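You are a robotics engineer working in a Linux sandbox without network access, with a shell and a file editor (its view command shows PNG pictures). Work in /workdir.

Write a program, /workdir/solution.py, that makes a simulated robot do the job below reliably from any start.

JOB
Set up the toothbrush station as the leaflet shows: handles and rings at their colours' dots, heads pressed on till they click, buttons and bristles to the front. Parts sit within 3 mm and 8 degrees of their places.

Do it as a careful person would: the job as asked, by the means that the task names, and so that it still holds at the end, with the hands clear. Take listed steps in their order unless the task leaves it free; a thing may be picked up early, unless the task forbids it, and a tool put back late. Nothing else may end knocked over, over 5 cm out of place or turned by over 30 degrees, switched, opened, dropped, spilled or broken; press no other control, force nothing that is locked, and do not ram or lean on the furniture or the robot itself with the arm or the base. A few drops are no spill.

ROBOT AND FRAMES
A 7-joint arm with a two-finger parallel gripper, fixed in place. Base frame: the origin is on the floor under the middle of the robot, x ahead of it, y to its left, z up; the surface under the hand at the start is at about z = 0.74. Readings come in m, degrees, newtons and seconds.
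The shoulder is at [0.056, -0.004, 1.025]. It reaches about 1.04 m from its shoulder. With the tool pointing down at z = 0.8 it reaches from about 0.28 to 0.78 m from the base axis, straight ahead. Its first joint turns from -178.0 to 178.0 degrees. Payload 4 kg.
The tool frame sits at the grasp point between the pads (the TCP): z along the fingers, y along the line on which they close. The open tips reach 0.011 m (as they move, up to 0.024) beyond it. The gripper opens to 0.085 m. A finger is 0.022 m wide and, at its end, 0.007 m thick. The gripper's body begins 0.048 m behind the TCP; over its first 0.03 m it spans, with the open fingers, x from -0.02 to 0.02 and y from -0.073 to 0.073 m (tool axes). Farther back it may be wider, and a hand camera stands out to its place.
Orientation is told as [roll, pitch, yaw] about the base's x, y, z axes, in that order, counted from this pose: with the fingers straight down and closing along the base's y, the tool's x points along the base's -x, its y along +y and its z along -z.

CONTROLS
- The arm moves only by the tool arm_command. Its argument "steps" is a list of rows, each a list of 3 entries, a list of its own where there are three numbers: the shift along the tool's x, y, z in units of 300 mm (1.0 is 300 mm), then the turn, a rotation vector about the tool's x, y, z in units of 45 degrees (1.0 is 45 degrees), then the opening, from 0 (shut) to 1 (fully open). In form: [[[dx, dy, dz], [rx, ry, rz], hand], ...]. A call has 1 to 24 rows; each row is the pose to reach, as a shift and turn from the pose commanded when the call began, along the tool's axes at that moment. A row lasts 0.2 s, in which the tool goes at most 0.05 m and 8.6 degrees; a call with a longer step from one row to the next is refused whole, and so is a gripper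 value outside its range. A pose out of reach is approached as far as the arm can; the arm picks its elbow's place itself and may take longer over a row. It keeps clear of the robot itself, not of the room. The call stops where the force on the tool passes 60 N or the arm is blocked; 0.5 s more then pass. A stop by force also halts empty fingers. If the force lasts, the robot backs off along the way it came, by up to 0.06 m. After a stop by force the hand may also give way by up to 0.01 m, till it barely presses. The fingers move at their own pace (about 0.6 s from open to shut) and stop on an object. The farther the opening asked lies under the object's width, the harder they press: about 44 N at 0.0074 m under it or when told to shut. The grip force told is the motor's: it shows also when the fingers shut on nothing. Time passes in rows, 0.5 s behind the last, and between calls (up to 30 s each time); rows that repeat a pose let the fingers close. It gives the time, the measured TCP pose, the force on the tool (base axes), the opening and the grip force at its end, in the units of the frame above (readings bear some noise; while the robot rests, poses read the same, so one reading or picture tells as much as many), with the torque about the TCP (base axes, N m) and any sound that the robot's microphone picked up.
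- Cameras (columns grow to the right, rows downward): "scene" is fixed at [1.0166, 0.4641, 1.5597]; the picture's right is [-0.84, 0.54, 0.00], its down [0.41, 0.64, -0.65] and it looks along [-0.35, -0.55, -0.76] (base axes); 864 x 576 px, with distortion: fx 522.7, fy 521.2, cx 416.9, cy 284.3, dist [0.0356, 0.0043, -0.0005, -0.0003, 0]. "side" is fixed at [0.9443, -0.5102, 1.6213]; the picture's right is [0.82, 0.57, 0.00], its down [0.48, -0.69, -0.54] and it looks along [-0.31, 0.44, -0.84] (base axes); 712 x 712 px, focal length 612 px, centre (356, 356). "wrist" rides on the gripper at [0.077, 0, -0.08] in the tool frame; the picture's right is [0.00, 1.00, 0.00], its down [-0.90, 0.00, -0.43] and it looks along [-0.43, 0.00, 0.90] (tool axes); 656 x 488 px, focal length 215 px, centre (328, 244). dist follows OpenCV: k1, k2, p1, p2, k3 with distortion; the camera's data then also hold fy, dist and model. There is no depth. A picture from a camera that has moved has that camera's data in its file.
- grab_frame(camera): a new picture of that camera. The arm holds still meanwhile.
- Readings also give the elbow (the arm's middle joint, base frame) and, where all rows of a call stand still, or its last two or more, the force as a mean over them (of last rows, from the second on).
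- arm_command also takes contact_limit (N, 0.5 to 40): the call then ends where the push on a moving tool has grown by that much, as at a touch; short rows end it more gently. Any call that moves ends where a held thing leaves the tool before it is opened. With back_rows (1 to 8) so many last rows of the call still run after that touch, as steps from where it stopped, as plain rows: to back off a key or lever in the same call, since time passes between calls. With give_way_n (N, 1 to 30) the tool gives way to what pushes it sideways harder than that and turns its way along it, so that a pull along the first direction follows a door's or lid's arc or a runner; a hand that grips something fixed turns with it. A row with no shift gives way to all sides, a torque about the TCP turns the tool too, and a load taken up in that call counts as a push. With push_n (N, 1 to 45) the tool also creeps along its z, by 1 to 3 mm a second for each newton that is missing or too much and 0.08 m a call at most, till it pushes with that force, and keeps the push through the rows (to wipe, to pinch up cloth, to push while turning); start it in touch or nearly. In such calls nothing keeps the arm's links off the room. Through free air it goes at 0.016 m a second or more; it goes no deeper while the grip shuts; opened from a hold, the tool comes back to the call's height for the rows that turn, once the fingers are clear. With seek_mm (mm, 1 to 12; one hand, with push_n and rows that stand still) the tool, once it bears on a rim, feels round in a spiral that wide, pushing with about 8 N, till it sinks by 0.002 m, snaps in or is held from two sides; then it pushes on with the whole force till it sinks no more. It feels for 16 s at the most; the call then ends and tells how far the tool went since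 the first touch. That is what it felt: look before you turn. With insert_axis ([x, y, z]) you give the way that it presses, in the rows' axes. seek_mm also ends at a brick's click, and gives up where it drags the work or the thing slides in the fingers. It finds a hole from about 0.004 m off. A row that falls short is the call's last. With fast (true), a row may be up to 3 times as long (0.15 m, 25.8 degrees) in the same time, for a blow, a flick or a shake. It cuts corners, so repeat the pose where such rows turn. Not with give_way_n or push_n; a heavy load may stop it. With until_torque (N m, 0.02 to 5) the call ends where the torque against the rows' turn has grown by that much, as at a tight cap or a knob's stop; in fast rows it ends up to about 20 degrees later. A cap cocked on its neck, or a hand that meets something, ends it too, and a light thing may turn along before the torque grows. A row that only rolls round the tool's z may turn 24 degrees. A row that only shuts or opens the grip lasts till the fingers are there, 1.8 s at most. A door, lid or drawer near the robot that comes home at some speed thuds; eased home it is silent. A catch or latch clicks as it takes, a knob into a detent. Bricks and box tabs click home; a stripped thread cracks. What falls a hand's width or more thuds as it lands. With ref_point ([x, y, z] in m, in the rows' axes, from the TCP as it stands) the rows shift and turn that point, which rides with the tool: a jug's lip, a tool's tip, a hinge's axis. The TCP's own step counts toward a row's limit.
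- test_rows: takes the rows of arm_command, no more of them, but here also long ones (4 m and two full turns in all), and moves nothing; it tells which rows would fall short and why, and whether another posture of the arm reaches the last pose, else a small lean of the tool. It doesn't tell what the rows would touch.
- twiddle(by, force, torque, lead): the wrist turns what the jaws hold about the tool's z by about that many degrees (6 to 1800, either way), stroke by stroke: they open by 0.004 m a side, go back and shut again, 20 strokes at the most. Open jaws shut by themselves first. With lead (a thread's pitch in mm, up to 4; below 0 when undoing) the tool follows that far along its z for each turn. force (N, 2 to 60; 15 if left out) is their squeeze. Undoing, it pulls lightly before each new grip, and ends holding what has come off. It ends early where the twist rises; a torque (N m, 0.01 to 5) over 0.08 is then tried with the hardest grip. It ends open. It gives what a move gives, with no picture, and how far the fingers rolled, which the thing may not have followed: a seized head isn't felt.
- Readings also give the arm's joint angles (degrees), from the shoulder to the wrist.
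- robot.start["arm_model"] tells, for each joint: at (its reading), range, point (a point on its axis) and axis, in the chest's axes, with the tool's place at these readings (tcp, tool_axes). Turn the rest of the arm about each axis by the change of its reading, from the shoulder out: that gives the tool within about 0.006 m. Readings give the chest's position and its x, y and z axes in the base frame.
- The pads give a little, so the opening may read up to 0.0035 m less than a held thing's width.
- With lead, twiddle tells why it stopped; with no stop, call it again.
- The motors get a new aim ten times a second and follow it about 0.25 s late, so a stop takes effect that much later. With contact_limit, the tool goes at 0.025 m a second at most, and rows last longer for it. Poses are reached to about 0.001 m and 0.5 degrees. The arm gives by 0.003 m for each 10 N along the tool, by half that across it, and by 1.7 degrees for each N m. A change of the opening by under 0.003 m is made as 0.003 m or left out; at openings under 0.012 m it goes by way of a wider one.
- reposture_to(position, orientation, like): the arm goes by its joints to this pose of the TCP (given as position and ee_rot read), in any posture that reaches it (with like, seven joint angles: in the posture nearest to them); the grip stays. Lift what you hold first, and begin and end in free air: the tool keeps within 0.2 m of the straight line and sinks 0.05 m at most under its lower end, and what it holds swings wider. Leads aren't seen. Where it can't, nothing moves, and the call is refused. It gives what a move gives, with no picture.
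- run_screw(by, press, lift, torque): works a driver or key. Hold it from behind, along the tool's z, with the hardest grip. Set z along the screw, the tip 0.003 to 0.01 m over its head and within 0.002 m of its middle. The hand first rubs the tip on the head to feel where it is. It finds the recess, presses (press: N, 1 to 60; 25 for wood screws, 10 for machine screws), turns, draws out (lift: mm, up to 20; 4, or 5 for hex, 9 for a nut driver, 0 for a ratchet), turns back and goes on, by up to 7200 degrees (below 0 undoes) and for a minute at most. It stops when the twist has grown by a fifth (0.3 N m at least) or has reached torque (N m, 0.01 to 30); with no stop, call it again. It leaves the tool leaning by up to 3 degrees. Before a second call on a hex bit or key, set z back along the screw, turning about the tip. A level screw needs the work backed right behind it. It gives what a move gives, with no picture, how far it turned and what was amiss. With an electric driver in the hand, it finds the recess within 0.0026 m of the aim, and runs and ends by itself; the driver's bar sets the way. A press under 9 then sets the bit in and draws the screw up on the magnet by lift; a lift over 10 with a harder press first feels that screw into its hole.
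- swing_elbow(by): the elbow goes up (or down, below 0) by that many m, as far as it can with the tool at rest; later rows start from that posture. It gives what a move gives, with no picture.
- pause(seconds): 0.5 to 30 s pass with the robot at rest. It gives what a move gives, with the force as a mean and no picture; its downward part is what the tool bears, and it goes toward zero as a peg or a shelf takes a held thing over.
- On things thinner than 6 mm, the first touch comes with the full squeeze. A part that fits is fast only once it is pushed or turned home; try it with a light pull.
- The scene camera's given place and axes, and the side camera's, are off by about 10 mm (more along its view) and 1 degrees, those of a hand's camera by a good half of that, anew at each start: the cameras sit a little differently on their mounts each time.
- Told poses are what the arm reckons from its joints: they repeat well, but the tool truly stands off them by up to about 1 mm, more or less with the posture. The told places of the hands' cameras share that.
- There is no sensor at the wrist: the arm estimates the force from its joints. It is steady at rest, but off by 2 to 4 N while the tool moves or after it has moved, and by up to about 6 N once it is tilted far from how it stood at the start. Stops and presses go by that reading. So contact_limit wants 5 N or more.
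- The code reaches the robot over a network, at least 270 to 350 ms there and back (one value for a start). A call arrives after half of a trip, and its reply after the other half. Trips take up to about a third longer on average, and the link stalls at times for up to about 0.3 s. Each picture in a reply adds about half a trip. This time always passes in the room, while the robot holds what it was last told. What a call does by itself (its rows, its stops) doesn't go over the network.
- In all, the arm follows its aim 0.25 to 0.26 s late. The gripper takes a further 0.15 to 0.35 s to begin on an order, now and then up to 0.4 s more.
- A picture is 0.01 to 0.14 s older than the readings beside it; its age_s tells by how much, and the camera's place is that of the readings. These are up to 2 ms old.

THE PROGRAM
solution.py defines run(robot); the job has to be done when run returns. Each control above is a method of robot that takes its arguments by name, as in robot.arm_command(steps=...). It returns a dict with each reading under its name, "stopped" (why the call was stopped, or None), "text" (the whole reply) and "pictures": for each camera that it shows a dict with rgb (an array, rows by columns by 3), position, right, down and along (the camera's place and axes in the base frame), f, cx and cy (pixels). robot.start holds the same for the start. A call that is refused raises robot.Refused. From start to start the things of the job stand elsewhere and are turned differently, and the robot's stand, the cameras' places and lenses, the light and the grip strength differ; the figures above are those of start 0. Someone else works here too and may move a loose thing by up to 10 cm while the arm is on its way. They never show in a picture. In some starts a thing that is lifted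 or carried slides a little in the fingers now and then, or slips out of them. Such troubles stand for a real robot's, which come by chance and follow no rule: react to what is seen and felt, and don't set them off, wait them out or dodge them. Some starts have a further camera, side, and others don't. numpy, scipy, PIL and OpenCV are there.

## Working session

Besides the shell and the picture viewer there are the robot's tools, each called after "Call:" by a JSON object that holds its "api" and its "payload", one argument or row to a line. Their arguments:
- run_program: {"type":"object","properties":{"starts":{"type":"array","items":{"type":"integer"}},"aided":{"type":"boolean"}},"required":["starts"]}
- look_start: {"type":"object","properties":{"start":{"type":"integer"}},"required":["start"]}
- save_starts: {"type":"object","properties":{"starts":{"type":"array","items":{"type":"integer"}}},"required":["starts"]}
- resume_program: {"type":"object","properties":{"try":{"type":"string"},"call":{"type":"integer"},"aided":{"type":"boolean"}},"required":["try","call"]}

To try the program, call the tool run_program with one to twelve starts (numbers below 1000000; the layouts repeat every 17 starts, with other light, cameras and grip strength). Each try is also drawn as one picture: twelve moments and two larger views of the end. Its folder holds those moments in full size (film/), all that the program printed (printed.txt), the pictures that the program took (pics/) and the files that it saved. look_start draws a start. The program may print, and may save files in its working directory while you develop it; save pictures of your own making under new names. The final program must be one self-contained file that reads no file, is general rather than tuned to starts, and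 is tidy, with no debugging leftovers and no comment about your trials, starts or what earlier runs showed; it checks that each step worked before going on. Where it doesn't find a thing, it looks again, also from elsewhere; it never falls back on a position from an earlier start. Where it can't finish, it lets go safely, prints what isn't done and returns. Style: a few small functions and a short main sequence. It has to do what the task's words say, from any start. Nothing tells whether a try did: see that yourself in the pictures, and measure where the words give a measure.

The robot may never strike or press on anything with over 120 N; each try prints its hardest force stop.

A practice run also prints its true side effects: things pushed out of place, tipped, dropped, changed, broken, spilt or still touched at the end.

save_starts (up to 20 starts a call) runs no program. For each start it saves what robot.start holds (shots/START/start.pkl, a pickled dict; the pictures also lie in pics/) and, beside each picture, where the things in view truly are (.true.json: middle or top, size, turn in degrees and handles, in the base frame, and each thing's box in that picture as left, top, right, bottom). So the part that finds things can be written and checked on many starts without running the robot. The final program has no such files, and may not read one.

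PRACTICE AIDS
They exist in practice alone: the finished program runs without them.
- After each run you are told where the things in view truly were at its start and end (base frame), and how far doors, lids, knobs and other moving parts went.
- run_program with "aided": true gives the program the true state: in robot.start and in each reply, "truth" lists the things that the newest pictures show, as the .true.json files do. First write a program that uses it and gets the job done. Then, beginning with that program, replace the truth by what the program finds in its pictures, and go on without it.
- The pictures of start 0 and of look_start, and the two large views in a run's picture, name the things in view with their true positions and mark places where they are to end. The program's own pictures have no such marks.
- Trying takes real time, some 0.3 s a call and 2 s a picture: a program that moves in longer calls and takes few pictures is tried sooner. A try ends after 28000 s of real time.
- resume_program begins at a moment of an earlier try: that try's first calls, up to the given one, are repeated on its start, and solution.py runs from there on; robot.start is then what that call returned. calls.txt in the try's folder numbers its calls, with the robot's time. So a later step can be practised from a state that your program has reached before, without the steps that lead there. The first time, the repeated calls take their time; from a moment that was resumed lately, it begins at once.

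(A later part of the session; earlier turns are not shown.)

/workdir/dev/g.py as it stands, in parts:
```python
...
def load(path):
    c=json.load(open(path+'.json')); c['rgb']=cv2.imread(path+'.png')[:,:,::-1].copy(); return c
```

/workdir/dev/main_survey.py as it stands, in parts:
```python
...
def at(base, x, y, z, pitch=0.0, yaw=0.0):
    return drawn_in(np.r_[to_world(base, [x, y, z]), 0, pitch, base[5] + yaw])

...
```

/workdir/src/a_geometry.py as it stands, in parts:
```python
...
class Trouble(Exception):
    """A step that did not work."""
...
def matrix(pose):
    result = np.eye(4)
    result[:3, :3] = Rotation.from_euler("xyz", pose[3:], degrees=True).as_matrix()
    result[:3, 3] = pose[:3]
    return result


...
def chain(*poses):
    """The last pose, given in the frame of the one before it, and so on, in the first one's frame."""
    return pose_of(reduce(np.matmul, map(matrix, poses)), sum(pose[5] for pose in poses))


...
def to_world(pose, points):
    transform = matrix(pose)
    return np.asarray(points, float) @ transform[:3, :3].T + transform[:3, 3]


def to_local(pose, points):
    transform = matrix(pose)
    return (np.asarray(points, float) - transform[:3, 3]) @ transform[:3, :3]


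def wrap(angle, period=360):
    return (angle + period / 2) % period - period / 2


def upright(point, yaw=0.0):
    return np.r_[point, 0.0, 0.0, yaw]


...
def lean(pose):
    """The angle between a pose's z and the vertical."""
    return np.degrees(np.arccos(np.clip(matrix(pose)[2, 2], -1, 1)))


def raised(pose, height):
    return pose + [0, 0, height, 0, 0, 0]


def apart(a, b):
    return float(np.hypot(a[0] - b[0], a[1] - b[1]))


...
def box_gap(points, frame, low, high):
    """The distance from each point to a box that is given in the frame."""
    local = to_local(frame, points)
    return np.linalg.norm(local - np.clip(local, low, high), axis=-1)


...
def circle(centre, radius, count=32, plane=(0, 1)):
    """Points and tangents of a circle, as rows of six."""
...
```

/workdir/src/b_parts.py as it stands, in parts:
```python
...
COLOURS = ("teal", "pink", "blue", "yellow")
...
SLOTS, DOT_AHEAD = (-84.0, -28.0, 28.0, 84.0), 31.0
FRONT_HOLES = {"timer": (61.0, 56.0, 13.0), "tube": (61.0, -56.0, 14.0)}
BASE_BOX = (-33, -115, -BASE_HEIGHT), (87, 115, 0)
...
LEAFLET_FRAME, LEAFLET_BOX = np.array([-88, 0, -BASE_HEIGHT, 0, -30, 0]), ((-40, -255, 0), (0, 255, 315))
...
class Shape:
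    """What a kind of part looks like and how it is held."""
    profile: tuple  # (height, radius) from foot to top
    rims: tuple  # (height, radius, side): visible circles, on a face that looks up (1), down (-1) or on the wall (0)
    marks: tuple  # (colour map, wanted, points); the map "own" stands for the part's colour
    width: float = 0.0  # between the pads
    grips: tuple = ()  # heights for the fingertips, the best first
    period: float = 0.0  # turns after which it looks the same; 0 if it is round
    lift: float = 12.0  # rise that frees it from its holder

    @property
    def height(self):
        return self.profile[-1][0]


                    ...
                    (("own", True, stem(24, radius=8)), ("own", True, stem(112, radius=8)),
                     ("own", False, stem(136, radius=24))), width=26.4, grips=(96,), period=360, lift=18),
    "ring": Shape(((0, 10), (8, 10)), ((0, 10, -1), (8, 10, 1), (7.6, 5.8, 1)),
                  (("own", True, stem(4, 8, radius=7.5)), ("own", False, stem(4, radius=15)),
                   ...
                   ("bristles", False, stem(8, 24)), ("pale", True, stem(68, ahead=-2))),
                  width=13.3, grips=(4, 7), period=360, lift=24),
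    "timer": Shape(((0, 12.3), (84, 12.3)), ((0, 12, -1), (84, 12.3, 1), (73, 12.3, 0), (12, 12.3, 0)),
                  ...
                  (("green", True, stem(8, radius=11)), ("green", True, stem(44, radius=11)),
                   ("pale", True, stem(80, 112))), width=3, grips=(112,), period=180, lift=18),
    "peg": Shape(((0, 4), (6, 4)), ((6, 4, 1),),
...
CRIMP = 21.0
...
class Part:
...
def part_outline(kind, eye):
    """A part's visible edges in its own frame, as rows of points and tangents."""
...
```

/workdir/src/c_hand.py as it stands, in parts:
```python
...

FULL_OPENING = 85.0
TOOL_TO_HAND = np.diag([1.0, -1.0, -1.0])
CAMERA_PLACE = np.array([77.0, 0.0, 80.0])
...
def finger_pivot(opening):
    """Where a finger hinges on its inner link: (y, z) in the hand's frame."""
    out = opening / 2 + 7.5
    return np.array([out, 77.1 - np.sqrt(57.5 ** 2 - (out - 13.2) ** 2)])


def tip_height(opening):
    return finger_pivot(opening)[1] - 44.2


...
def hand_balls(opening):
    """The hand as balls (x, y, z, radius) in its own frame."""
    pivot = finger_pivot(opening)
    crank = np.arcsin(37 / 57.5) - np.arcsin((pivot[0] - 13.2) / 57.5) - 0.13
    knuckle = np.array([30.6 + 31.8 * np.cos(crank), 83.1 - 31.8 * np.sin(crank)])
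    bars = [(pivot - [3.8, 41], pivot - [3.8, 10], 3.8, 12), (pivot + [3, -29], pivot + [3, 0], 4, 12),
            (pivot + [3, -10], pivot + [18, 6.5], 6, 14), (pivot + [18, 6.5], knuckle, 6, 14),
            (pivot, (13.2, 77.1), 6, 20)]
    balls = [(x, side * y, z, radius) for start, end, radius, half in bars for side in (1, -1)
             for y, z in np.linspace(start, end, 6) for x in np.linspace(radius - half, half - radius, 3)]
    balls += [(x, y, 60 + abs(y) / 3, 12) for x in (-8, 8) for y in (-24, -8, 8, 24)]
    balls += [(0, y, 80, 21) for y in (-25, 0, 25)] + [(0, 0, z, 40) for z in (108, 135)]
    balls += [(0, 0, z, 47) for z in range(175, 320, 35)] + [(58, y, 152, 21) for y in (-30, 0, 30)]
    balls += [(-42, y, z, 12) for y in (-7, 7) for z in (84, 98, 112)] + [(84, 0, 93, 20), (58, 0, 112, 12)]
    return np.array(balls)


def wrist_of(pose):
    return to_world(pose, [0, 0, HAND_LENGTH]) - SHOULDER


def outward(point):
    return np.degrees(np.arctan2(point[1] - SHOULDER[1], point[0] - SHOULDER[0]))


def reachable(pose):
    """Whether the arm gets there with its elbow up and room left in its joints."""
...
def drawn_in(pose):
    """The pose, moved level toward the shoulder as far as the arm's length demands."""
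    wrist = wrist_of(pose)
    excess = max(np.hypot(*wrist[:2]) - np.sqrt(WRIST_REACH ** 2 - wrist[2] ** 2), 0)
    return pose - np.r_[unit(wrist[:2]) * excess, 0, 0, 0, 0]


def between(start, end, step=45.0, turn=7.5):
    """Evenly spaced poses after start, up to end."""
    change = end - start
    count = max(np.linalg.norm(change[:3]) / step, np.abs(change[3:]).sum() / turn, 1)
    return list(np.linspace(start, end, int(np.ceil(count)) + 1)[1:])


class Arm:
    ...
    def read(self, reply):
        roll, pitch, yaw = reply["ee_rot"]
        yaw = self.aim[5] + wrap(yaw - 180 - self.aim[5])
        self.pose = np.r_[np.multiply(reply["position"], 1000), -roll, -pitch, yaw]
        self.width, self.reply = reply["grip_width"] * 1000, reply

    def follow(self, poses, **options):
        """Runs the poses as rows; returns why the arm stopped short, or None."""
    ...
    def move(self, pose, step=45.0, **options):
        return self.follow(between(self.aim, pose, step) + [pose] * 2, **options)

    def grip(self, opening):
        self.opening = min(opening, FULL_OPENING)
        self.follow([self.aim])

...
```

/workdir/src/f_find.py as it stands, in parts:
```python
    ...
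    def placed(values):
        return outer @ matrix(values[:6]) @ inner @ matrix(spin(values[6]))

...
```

```bash
cd /workdir && cat > src/g_plan.py <<'EOF'
# ---------------------------------------------------------------- keeping clear, and choosing grips

def part_balls(part):
    """A part as discs (x, y, z, radius) across its axis."""
    levels, sizes = np.transpose(part.shape.profile)
    heights = np.unique(np.r_[np.arange(0, levels[-1], 12), levels])
    spots = [(0, 0, height, np.interp(height, levels, sizes)) for height in heights]
    if part.kind == "head":
        spots.append((5.5, 0, levels[-1], 6.3))
    if part.kind == "tube":
        spots += [(0, side * (CRIMP - radius), height, radius) for _, _, height, radius in spots[-4:]
                  for side in (-1, -0.5, 0.5, 1)]
    spots = np.array(spots)
    return np.c_[to_world(part.pose, spots[:, :3]), spots[:, 3]]


def carried(poses, balls):
    """Balls given in the hand's frame, at each of the hand's poses."""
    return np.array([np.c_[to_world(pose, balls[:, :3]), balls[:, 3]] for pose in poses])


def gaps_to_parts(balls, parts):
    """The least gap between each set of balls and the parts, counting all the room below a part as taken."""
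    gaps = np.full(len(balls), np.inf)
    for part in parts:
        columns = part_balls(part)
        columns[:, 2] += columns[:, 3] * np.sin(np.radians(lean(part.pose)))
        near = np.hypot(*(balls[..., :2] - part.pose[:2]).T).T - balls[..., 3] < np.ptp(columns[:, :2]) * 0 + 60 + (lean(part.pose) > 5) * part.shape.height
        chosen = balls[near][:, None]
        aside = np.linalg.norm(chosen[..., :2] - columns[:, :2], axis=-1) - columns[:, 3]
        gap = np.hypot(np.maximum(aside, 0), np.maximum(chosen[..., 2] - columns[:, 2], 0)) - chosen[..., 3]
        np.minimum.at(gaps, np.nonzero(near)[0], gap.min(1))
    return gaps


def clearances(balls, base, parts, over_base=False):
    """The least gap between each set of balls and the parts, the leaflet and, unless over it, the base."""
    boxes = [(chain(base, LEAFLET_FRAME), *LEAFLET_BOX)] + ([] if over_base else [(base, *BASE_BOX)])
    gaps = [(box_gap(balls[..., :3], *box) - balls[..., 3]).min(1) for box in boxes]
    return np.min(gaps + [gaps_to_parts(balls, parts)], 0)


def grip_pose(part, height, pitch, yaw):
    """The hand's pose on a standing part, with the lowest corner of the fingertips at that height on it."""
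    shift = np.clip(pitch / 3, -6, 6)
    point = to_world(part.pose, [0, 0, height + (11 - abs(shift)) * abs(np.sin(np.radians(pitch)))])
    turned = np.array([0, 0, 0, 0, pitch, yaw])
    return turned + np.r_[point - to_world(turned, [shift, 0, tip_height(part.shape.width)]), 0, 0, 0]


def best_pose(poses, opening, base, others, over_base):
    """The cheapest of the hand's poses that is in reach and clear, as (cost, pose)."""
    poses = [pose for pose in poses if reachable(pose) and reachable(raised(pose, 60))
             and reachable(drawn_in(raised(pose, 170)))]
    if not poses:
        return np.inf, None
    gaps = clearances(carried(poses, hand_balls(round(opening))), base, others, over_base)
    costs = [0.12 * max(8 - gap, 0) ** 2 + 0.012 * abs(pose[5] - outward(pose))
             + 0.04 * apart(pose, drawn_in(raised(pose, 170))) if gap > 1 else np.inf for pose, gap in zip(poses, gaps)]
    return min(costs), poses[np.argmin(costs)]


def plan_grip(part, seat, base, others):
    """The hand's poses for taking the part and for setting it on its seat, as (cost, take, put)."""
    shape, best = part.shape, (np.inf, None, None)
    repeats = np.arange(0, 360, shape.period or 10)
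    for pitch, height, turn in product(sorted(range(-40, 41, 5), key=abs), shape.grips, shape.turns):
        cost = 0.1 * abs(pitch) + 0.015 * abs(wrap(turn, 90)) + shape.grips.index(height)
        if cost >= best[0]:
            continue
        hand = grip_pose(part, height, pitch, part.pose[5] + turn)
        if gaps_to_parts(carried([hand], hand_balls(round(shape.width))[FINGER_BALLS:]), [part])[0] < -0.3:
            continue
        choices = []
        for thing, play, over_base in ((part, TAKING_PLAY, False), (replace(part, pose=seat), PUTTING_PLAY, True)):
            yaws = outward(thing.pose) + wrap(thing.pose[5] + turn + repeats - outward(thing.pose))
            choices.append(best_pose([grip_pose(thing, height, pitch, yaw) for yaw in yaws], shape.width + play,
                                     base, others, over_base))
        cost += choices[0][0] + choices[1][0]
        if cost < best[0]:
            best = cost, choices[0][1], choices[1][1]
    return best


def route(start, goal, balls, base, parts):
    """Three legs of poses: up, across as low as is clear, and down."""
    for height in np.arange(max(start[2], goal[2]), 1250, 15):
        corners = [start] + [np.r_[pose[:2], height, pose[3:]] for pose in (start, goal)] + [goal]
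        across = [drawn_in(pose) for pose in [corners[1]] + between(corners[1], corners[2], 20)]
        if clearances(carried(across, balls), base, parts).min() > 14:
            return [[drawn_in(pose) for pose in between(*leg, 38)] for leg in zip(corners, corners[1:])
                    if np.abs(leg[0] - leg[1]).max() > 0.5]
    raise Trouble("no clear way")


EOF
python3 - <<'EOF'
s=open('src/g_plan.py').read()
s=s.replace('''        near = np.hypot(*(balls[..., :2] - part.pose[:2]).T).T - balls[..., 3] < np.ptp(columns[:, :2]) * 0 + 60 + (lean(part.pose) > 5) * part.shape.height
''','''        spread = np.linalg.norm(columns[:, :2] - part.pose[:2], axis=1).max()
        near = np.linalg.norm(balls[..., :2] - part.pose[:2], axis=-1) - balls[..., 3] < spread + 50
''')
open('src/g_plan.py','w').write(s)
s=open('src/b_parts.py').read()
s=s.replace('''    period: float''','''    turns: tuple = (0,)  # directions of the hand's x from the part's front
    period: float''')
s=s.replace("grips=(96,), period","grips=(96,),\n                    turns=tuple(range(-35, 36, 7)), period").replace("grips=(4, 7), period","grips=(4, 7), turns=tuple(range(-24, 25, 6)), period").replace("width=3, grips=(112,), period","width=4, grips=(112,), turns=(90,), period")
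open('src/b_parts.py','w').write(s)
s=open('src/c_hand.py').read()
s=s.replace("FULL_OPENING = 85.0\n","FULL_OPENING, TAKING_PLAY, PUTTING_PLAY = 85.0, 13.0, 9.0\nFINGER_BALLS = 72  # the first of the hand's balls are the pads and their backs\n")
s=s.replace('''    def grip(self''','''    def align(self, pose):
        """Goes to a nearby pose, making up for how far the arm stands off its aim."""
        for attempt in range(4):
            if attempt and apart(pose, self.pose) < 0.3:
                return
            self.move(self.aim + np.r_[pose[:3] - self.pose[:3], pose[3:] - self.aim[3:]], 12)

    def lower(self, height, step, limit=7):
        """Goes straight down to the height; returns whether it touched something on the way."""
        return bool(self.follow(between(self.aim, raised(self.aim, height - self.pose[2]), step), contact_limit=limit))

    def rise(self, height, step=25.0):
        self.follow([drawn_in(pose) for pose in between(self.aim, raised(self.aim, height), step)])

    def press(self, force):
        """Pushes straight down; returns whether something clicked."""
        down = TOOL_TO_HAND @ -matrix(self.aim)[2, :3]
        self.follow([self.aim] * 10, push_n=force, insert_axis=down.tolist())
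        return any(sound in str(self.reply.get("heard")) for sound in ("snap", "click"))

    def grip(self''')
open('src/c_hand.py','w').write(s)
EOF
cat > dev/t_plan.py <<'EOF'
from lib import *
import time
for f in sys.argv[1:]:
    base,ps=pickle.load(open(f'layout{f}.pkl','rb')); loose=[Part(*p) for p in ps]; placed=[]; t=time.time(); out=[]
    steps=[(k,c if k in('handle','ring') else '',chain(base,upright([0,y,h-22]))) for k,h in (('cup',0),('handle',4),('ring',139),('head',147)) for y,c in zip(SLOTS,COLOURS)]+[(k,'',chain(base,upright([x,y,-22]))) for k,(x,y,r) in FRONT_HOLES.items()]
    for k,c,seat in steps:
        plans=[(plan_grip(p,seat,base,[q for q in loose+placed if q is not p and not(q in placed and apart(q.pose,seat)<5)]),p) for p in loose if (p.kind,p.colour)==(k,c)]
        (cost,take,put),p=min(plans,key=lambda x:x[0][0])
        loose.remove(p)
        if take is None: out.append(f'{k} NONE'); continue
        g1=clearances(carried([take],hand_balls(round(p.shape.width+TAKING_PLAY))),base,loose+placed)[0]; g2=clearances(carried([put],hand_balls(round(p.shape.width+PUTTING_PLAY))),base,[q for q in placed if apart(q.pose,seat)>5],True)[0]
        out.append(f'{k[:2]} c{cost:.1f} p{take[4]:.0f} y{take[5]:.0f}>{put[5]:.0f} g{g1:.0f}/{g2:.0f}')
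        placed.append(replace(p,pose=seat))
    print(f,round(time.time()-t,1),' | '.join(out))
EOF
cd dev; python3 t_plan.py 0 12 5 3 7 9 14
```

```text
0 5.9 cu c0.1 p0 y-20>-10 g13/79 | cu c1.1 p-5 y-30>-40 g19/8 | cu c2.2 p-15 y-30>40 g17/9 | cu c2.0 p-5 y-60>40 g11/8 | ha c0.4 p0 y-27>-21 g10/66 | ha c1.2 p-5 y-33>-28 g11/9 | ha c1.1 p0 y-33>-28 g46/7 | ha c1.0 p0 y-33>-28 g119/7 | ri c0.3 p0 y20>-10 g23/21 | ri c1.2 p-10 y30>-10 g12/19 | ri c0.0 p0 y10>0 g33/18 | ri c1.2 p-10 y30>10 g7/18 | he c0.9 p0 y25>24 g7/26 | he c1.8 p-5 y-24>-24 g9/7 | he c2.4 p-5 y-23>-24 g6/7 | he c10.3 p5 y17>18 g3/1 | ti c0.3 p0 y30>0 g120/7 | tu c1.9 p0 y-52>-90 g31/7
12 7.0 cu c0.3 p0 y-75>-55 g14/79 | cu c2.0 p-10 y-105>-85 g11/8 | cu c1.4 p-5 y-55>-5 g60/8 | cu c1.9 p-15 y-65>-5 g133/9 | ha c0.5 p0 y-66>-66 g10/66 | ha c1.0 p0 y-80>-80 g16/10 | ha c1.1 p0 y-74>-73 g48/7 | ha c1.1 p0 y-73>-73 g108/7 | ri c1.1 p-10 y-25>-55 g13/21 | ri c2.0 p-20 y-15>-45 g17/19 | ri c0.1 p0 y-25>-35 g14/18 | ri c1.3 p-10 y-5>-35 g9/18 | he c0.8 p0 y-20>-21 g9/26 | he c3.9 p-5 y-69>-69 g4/7 | he c4.6 p0 y-70>-69 g7/3 | head NONE | ti c1.2 p0 y-5>-55 g49/12 | tu c1.6 p0 y-51>-135 g90/7
5 5.5 cu c0.0 p0 y-30>-20 g17/75 | cu c0.5 p0 y-20>-40 g10/8 | cu c0.9 p-5 y-30>-40 g105/8 | cu c2.4 p-15 y-30>40 g196/9 | ha c0.5 p0 y-21>-21 g10/66 | ha c1.3 p0 y-35>-35 g16/10 | ha c0.9 p0 y-30>-28 g48/7 | ha c1.0 p0 y-35>-35 g110/10 | ri c0.1 p0 y20>-20 g15/21 | ri c0.1 p0 y30>-10 g31/18 | ri c0.1 p0 y10>-10 g32/18 | ri c0.0 p0 y20>0 g14/18 | he c1.0 p0 y-26>-24 g8/26 | he c1.5 p-5 y-22>-24 g31/7 | he c3.7 p-5 y-24>-24 g4/7 | he c3.9 p10 y19>18 g8/4 | ti c0.3 p0 y20>0 g60/7 | tu c1.1 p0 y42>-90 g174/7
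3 6.2 cu c0.1 p0 y-30>-10 g8/79 | cu c1.0 p-5 y-20>-40 g37/8 | cu c1.0 p-5 y-10>40 g49/8 | cu c1.2 p-5 y-30>40 g30/8 | ha c0.6 p0 y-18>-21 g10/66 | ha c1.0 p0 y-31>-35 g16/10 | ha c1.1 p0 y-26>-28 g55/7 | ha c1.1 p0 y-32>-35 g122/10 | ri c1.3 p-10 y0>-10 g9/21 | ri c1.8 p-15 y30>0 g20/19 | ri c0.6 p-5 y20>10 g27/18 | ri c1.3 p-10 y30>10 g25/18 | he c0.8 p0 y27>24 g8/26 | he c3.4 p-5 y-21>-24 g4/7 | he c3.7 p-5 y-21>-24 g4/7 | head NONE | ti c0.2 p0 y30>-10 g11/12 | tu c2.2 p0 y75>-90 g150/7
7 7.0 cu c0.5 p-5 y-20>-10 g16/80 | cu c1.3 p-5 y-20>-40 g29/8 | cu c1.8 p0 y-30>-40 g5/8 | cu c6.0 p-5 y-30>40 g2/8 | ha c0.6 p0 y-17>-21 g9/66 | ha c1.5 p-5 y-24>-28 g10/9 | ha c0.9 p0 y-24>-28 g39/7 | ha c1.0 p0 y-30>-35 g125/10 | ri c0.4 p0 y20>-10 g20/21 | ri c1.4 p-10 y30>-10 g28/19 | ri c0.0 p0 y10>0 g33/18 | ri c0.6 p-5 y20>10 g13/18 | he c1.1 p0 y-31>-24 g9/26 | he c1.9 p-5 y-27>-24 g12/7 | he c1.9 p-5 y-27>-24 g8/7 | he c10.0 p5 y16>18 g4/1 | ti c0.3 p0 y20>0 g32/7 | tu c1.9 p0 y-50>-90 g101/7
9 6.2 cu c0.1 p0 y-10>0 g81/83 | cu c0.4 p0 y-20>40 g26/8 | cu c0.3 p0 y-20>40 g17/8 | cu c0.6 p0 y-20>40 g222/8 | ha c0.7 p0 y-21>-21 g9/66 | ha c1.1 p0 y-28>-28 g12/7 | ha c1.2 p0 y29>28 g82/7 | ha c1.2 p0 y-27>-28 g107/7 | ri c1.8 p-5 y80>0 g7/22 | ri c2.0 p-20 y40>10 g17/18 | ri c0.4 p0 y0>20 g10/17 | ri c1.6 p-10 y10>20 g8/18 | he c0.7 p0 y23>24 g8/26 | he c3.1 p-15 y-13>-12 g12/6 | he c2.4 p-5 y-25>-24 g7/7 | he c7.7 p5 y18>18 g21/1 | ti c0.6 p0 y60>0 g10/7 | tu c1.8 p0 y-23>90 g99/7
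14 6.1 cu c0.3 p0 y-40>-10 g10/79 | cu c1.0 p-5 y-20>-40 g81/8 | cu c1.1 p0 y30>40 g9/8 | cu c2.2 p-15 y-30>40 g217/9 | ha c0.5 p0 y-21>-21 g10/66 | ha c0.9 p0 y-35>-35 g16/10 | ha c1.1 p0 y-28>-28 g48/7 | ha c1.1 p0 y-27>-28 g108/7 | ri c0.6 p-5 y20>-10 g23/21 | ri c2.0 p-20 y30>-0 g16/19 | ri c0.2 p0 y20>10 g33/18 | ri c1.0 p-10 y30>10 g27/18 | he c0.8 p0 y24>24 g8/26 | he c2.2 p-5 y-24>-24 g12/7 | he c2.0 p-5 y-23>-24 g9/7 | he c8.1 p5 y18>18 g6/1 | ti c0.4 p0 y40>-0 g7/7 | tu c2.2 p0 y120>-90 g96/7
```

```bash
cd /workdir && python3 - <<'EOF'
s=open('src/c_hand.py').read()
s=s.replace("FINGER_BALLS = 72  # the first of the hand's balls are the pads and their backs\n","")
s=s.replace("for y, z in np.linspace(start, end, 6) for x in np.linspace(radius - half, half - radius, 3)]","for y, z in np.linspace(start, end, 2 + int(apart(start, end) / 7.5))\n             for x in np.linspace(radius - half, half - radius, half // 4)]")
s=s.replace('''def wrist_of(''','''def fits_in_hand(points, opening):
    """Whether points, given in the hand's frame, stay clear of the palm and the fingers' inner links."""
    x, y, z = np.abs(points[:, 0]), np.abs(points[:, 1]), points[:, 2]
    out, height = finger_pivot(opening)
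    room = np.interp(z, (height, 77.1), (out, 13.2)) - 6
    return not np.any((x < 21) & (z > 46.5) | (x < 20) & (z > height - 6) & (y > room) | (x < 42) & (z > 68))


def wrist_of(''')
open('src/c_hand.py','w').write(s)
s=open('src/g_plan.py').read()
s=s.replace('''        if gaps_to_parts(carried([hand], hand_balls(round(shape.width))[FINGER_BALLS:]), [part])[0] < -0.3:
''','''        if not fits_in_hand(to_local(hand, skin), shape.width):
''')
s=s.replace('''    repeats = np''','''    skin = to_world(part.pose, np.vstack([part_outline(part.kind, eye) for eye in circle((0, 0, 200), 300, 5)[:, :3]])[:, :3])
    repeats = np''')
s=s.replace("0.015 * abs(wrap(turn, 90))","0.015 * abs(turn - np.median(shape.turns))")
open('src/g_plan.py','w').write(s)
s=open('src/b_parts.py').read()
s=s.replace("turns=tuple(range(-24, 25, 6))","turns=tuple(range(-120, 121, 8))")
open('src/b_parts.py','w').write(s)
s=open('dev/t_plan.py').read()
s=s.replace("        out.append(f'{k[:2]}","        if k=='head' or cost>3: out.append(f'{k[:2]}").replace("p{take[4]:.0f} y","p{take[4]:.0f} z{take[2]:.0f} y")
open('dev/t_plan.py','w').write(s)
EOF
cd dev; python3 t_plan.py 0 12 5 3 7 9 14
```

```text
0 8.3 he c2.3 p-10 z778 y-7>-8 g6/27 | he c4.6 p-15 z779 y-7>-8 g7/3 | he c4.6 p-15 z779 y-8>-8 g7/3 | he c7.0 p35 z779 y87>88 g6/37
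12 10.0 he c1.6 p-10 z778 y-36>-37 g7/28 | he c7.8 p-15 z782 y-53>-53 g3/4 | head NONE | head NONE
5 7.5 he c1.6 p-10 z778 y10>8 g7/28 | he c4.2 p-25 z779 y-8>-8 g5/12 | he c4.5 p-15 z779 y-10>-8 g9/3 | head NONE
3 8.1 he c1.9 p-15 z778 y11>8 g9/28 | he c3.6 p-25 z779 y3>0 g6/6 | he c7.0 p-15 z781 y-5>-8 g4/4 | head NONE
7 9.3 cu c6.0 p-5 z795 y-30>40 g2/8 | he c2.1 p-10 z778 y-11>-8 g6/27 | he c4.7 p-15 z778 y-11>-8 g7/3 | he c7.2 p-20 z782 y-15>-8 g3/7 | he c11.5 p-35 z778 y-90>-88 g2/37
9 7.9 he c2.0 p-15 z778 y7>8 g8/28 | he c3.0 p-20 z779 y-9>-8 g13/7 | he c7.8 p-10 z781 y-9>-8 g8/2 | head NONE
14 7.6 he c1.9 p-15 z779 y8>8 g8/28 | he c2.8 p-20 z779 y-8>-8 g12/7 | he c5.1 p-15 z782 y-7>-8 g9/4 | head NONE
```

```bash
cd /workdir && ls -la . src dev runs && cat dev/build.sh dev/hook.py
```

```text
.:
total 76
drwxr-xr-x 10 agent agent  4096 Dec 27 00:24 .
drwxr-xr-x 22 root  root   4096 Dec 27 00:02 ..
drwxr-xr-x  2 agent agent  4096 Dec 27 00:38 __pycache__
drwxr-xr-x  2 agent agent  4096 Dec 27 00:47 dev
drwxr-xr-x  2 agent agent  4096 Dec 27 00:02 pics
drwxr-xr-x 16 agent agent  4096 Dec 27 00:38 runs
drwxr-xr-x 19 agent agent  4096 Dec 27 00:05 shots
-rw-r--r--  1 agent agent 30604 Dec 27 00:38 solution.py
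drwxr-xr-x  2 agent agent  4096 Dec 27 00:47 src
drwxr-xr-x  3 agent agent  4096 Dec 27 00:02 start0
drwxr-xr-x  2 agent agent  4096 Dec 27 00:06 v

dev:
total 140
drwxr-xr-x  2 agent agent 4096 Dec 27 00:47 .
drwxr-xr-x 10 agent agent 4096 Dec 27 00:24 ..
-rw-r--r--  1 agent agent 1286 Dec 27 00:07 arm0.py
-rwxr-xr-x  1 agent agent  310 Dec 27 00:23 build.sh
-rw-r--r--  1 agent agent 1265 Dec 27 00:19 col0.py
-rw-r--r--  1 agent agent 1743 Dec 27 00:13 fit0.py
-rw-r--r--  1 agent agent 1678 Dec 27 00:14 fit1.py
-rw-r--r--  1 agent agent 2197 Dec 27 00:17 fit2.py
-rw-r--r--  1 agent agent 1115 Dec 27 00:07 g.py
-rw-r--r--  1 agent agent 1425 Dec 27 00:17 hand0.py
-rw-r--r--  1 agent agent  735 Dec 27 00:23 hook.py
-rw-r--r--  1 agent agent 1857 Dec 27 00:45 layout0.pkl
-rw-r--r--  1 agent agent 1941 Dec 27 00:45 layout12.pkl
-rw-r--r--  1 agent agent 1857 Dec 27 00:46 layout14.pkl
-rw-r--r--  1 agent agent 1857 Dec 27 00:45 layout3.pkl
-rw-r--r--  1 agent agent 1857 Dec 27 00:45 layout5.pkl
-rw-r--r--  1 agent agent 1857 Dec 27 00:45 layout7.pkl
-rw-r--r--  1 agent agent 2025 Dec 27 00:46 layout9.pkl
-rw-r--r--  1 agent agent 2933 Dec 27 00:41 lib.py
-rw-r--r--  1 agent agent  432 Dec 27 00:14 m1.npy
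-rw-r--r--  1 agent agent  208 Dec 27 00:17 m14_0.npy
-rw-r--r--  1 agent agent  208 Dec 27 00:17 m14_1.npy
-rw-r--r--  1 agent agent  208 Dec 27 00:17 m14_2.npy
-rw-r--r--  1 agent agent 3451 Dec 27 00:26 main_phys.py
-rw-r--r--  1 agent agent 3918 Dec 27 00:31 main_phys2.py
-rw-r--r--  1 agent agent 1144 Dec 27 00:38 main_survey.py
-rw-r--r--  1 agent agent 1285 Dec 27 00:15 rect.py
-rw-r--r--  1 agent agent  632 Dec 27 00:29 sheet.py
-rw-r--r--  1 agent agent  301 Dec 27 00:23 t_base.py
-rw-r--r--  1 agent agent 3150 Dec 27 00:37 t_dims.py
-rw-r--r--  1 agent agent 1250 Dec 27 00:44 t_find.py
-rw-r--r--  1 agent agent 1035 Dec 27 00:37 t_over.py
-rw-r--r--  1 agent agent 1241 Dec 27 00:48 t_plan.py
-rw-r--r--  1 agent agent  785 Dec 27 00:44 t_x.py
-rw-r--r--  1 agent agent 1815 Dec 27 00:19 top.py

runs:
total 64
drwxr-xr-x 16 agent agent 4096 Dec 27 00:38 .
drwxr-xr-x 10 agent agent 4096 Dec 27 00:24 ..
drwxr-xr-x  4 agent agent 4096 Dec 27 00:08 002_start0
drwxr-xr-x  4 agent agent 4096 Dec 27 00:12 003_start1
drwxr-xr-x  4 agent agent 4096 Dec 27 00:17 004_start14
drwxr-xr-x  4 agent agent 4096 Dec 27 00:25 005_start0
drwxr-xr-x  4 agent agent 4096 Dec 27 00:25 005_start12
drwxr-xr-x  4 agent agent 4096 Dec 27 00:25 005_start5
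drwxr-xr-x  4 agent agent 4096 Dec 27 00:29 006_start0
drwxr-xr-x  4 agent agent 4096 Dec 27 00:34 007_start0
drwxr-xr-x  4 agent agent 4096 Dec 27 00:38 008_start18
drwxr-xr-x  4 agent agent 4096 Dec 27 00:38 008_start20
drwxr-xr-x  4 agent agent 4096 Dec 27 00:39 008_start24
drwxr-xr-x  4 agent agent 4096 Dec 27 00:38 008_start26
drwxr-xr-x  4 agent agent 4096 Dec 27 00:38 008_start31
drwxr-xr-x  4 agent agent 4096 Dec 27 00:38 008_start33

src:
total 56
drwxr-xr-x  2 agent agent 4096 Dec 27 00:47 .
drwxr-xr-x 10 agent agent 4096 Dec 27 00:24 ..
-rw-r--r--  1 agent agent 3315 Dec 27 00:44 a_geometry.py
-rw-r--r--  1 agent agent 6116 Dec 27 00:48 b_parts.py
-rw-r--r--  1 agent agent 7145 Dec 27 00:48 c_hand.py
-rw-r--r--  1 agent agent 9755 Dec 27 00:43 d_view.py
-rw-r--r--  1 agent agent 2833 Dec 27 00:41 e_base.py
-rw-r--r--  1 agent agent 3760 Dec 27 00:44 f_find.py
-rw-r--r--  1 agent agent 5256 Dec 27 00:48 g_plan.py
#!/bin/bash
# usage: build.sh final | build.sh [main file]
cd /workdir
if [ "$1" = final ]; then cat src/[a-z]_*.py > solution.py
elif [ -n "$1" ]; then cat src/[a-y]_*.py $1 dev/hook.py > solution.py
else cat src/[a-z]_*.py dev/hook.py > solution.py; fi
python3 -m py_compile solution.py && wc -l solution.py


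# ---- dev logging proxy
import pickle as _pickle, traceback as _tb
_run = run
class _Proxy:
    def __init__(s, robot):
        s._r = robot; s.start = robot.start; s.Refused = robot.Refused; s.log = []; s._keep('start', {}, robot.start)
    def _keep(s, name, kw, rep):
        rep = dict(rep)
        if rep.get('pictures'): rep['pictures'] = {c: {k: v for k, v in p.items() if k != 'rgb'} for c, p in rep['pictures'].items()}
        s.log.append((name, kw, rep))
    def __getattr__(s, name):
        def call(**kw):
            rep = getattr(s._r, name)(**kw); s._keep(name, kw, rep); return rep
        return call
def run(robot):
    p = _Proxy(robot)
    try: _run(p)
    finally: _pickle.dump(p.log, open('log.pkl', 'wb'))
```

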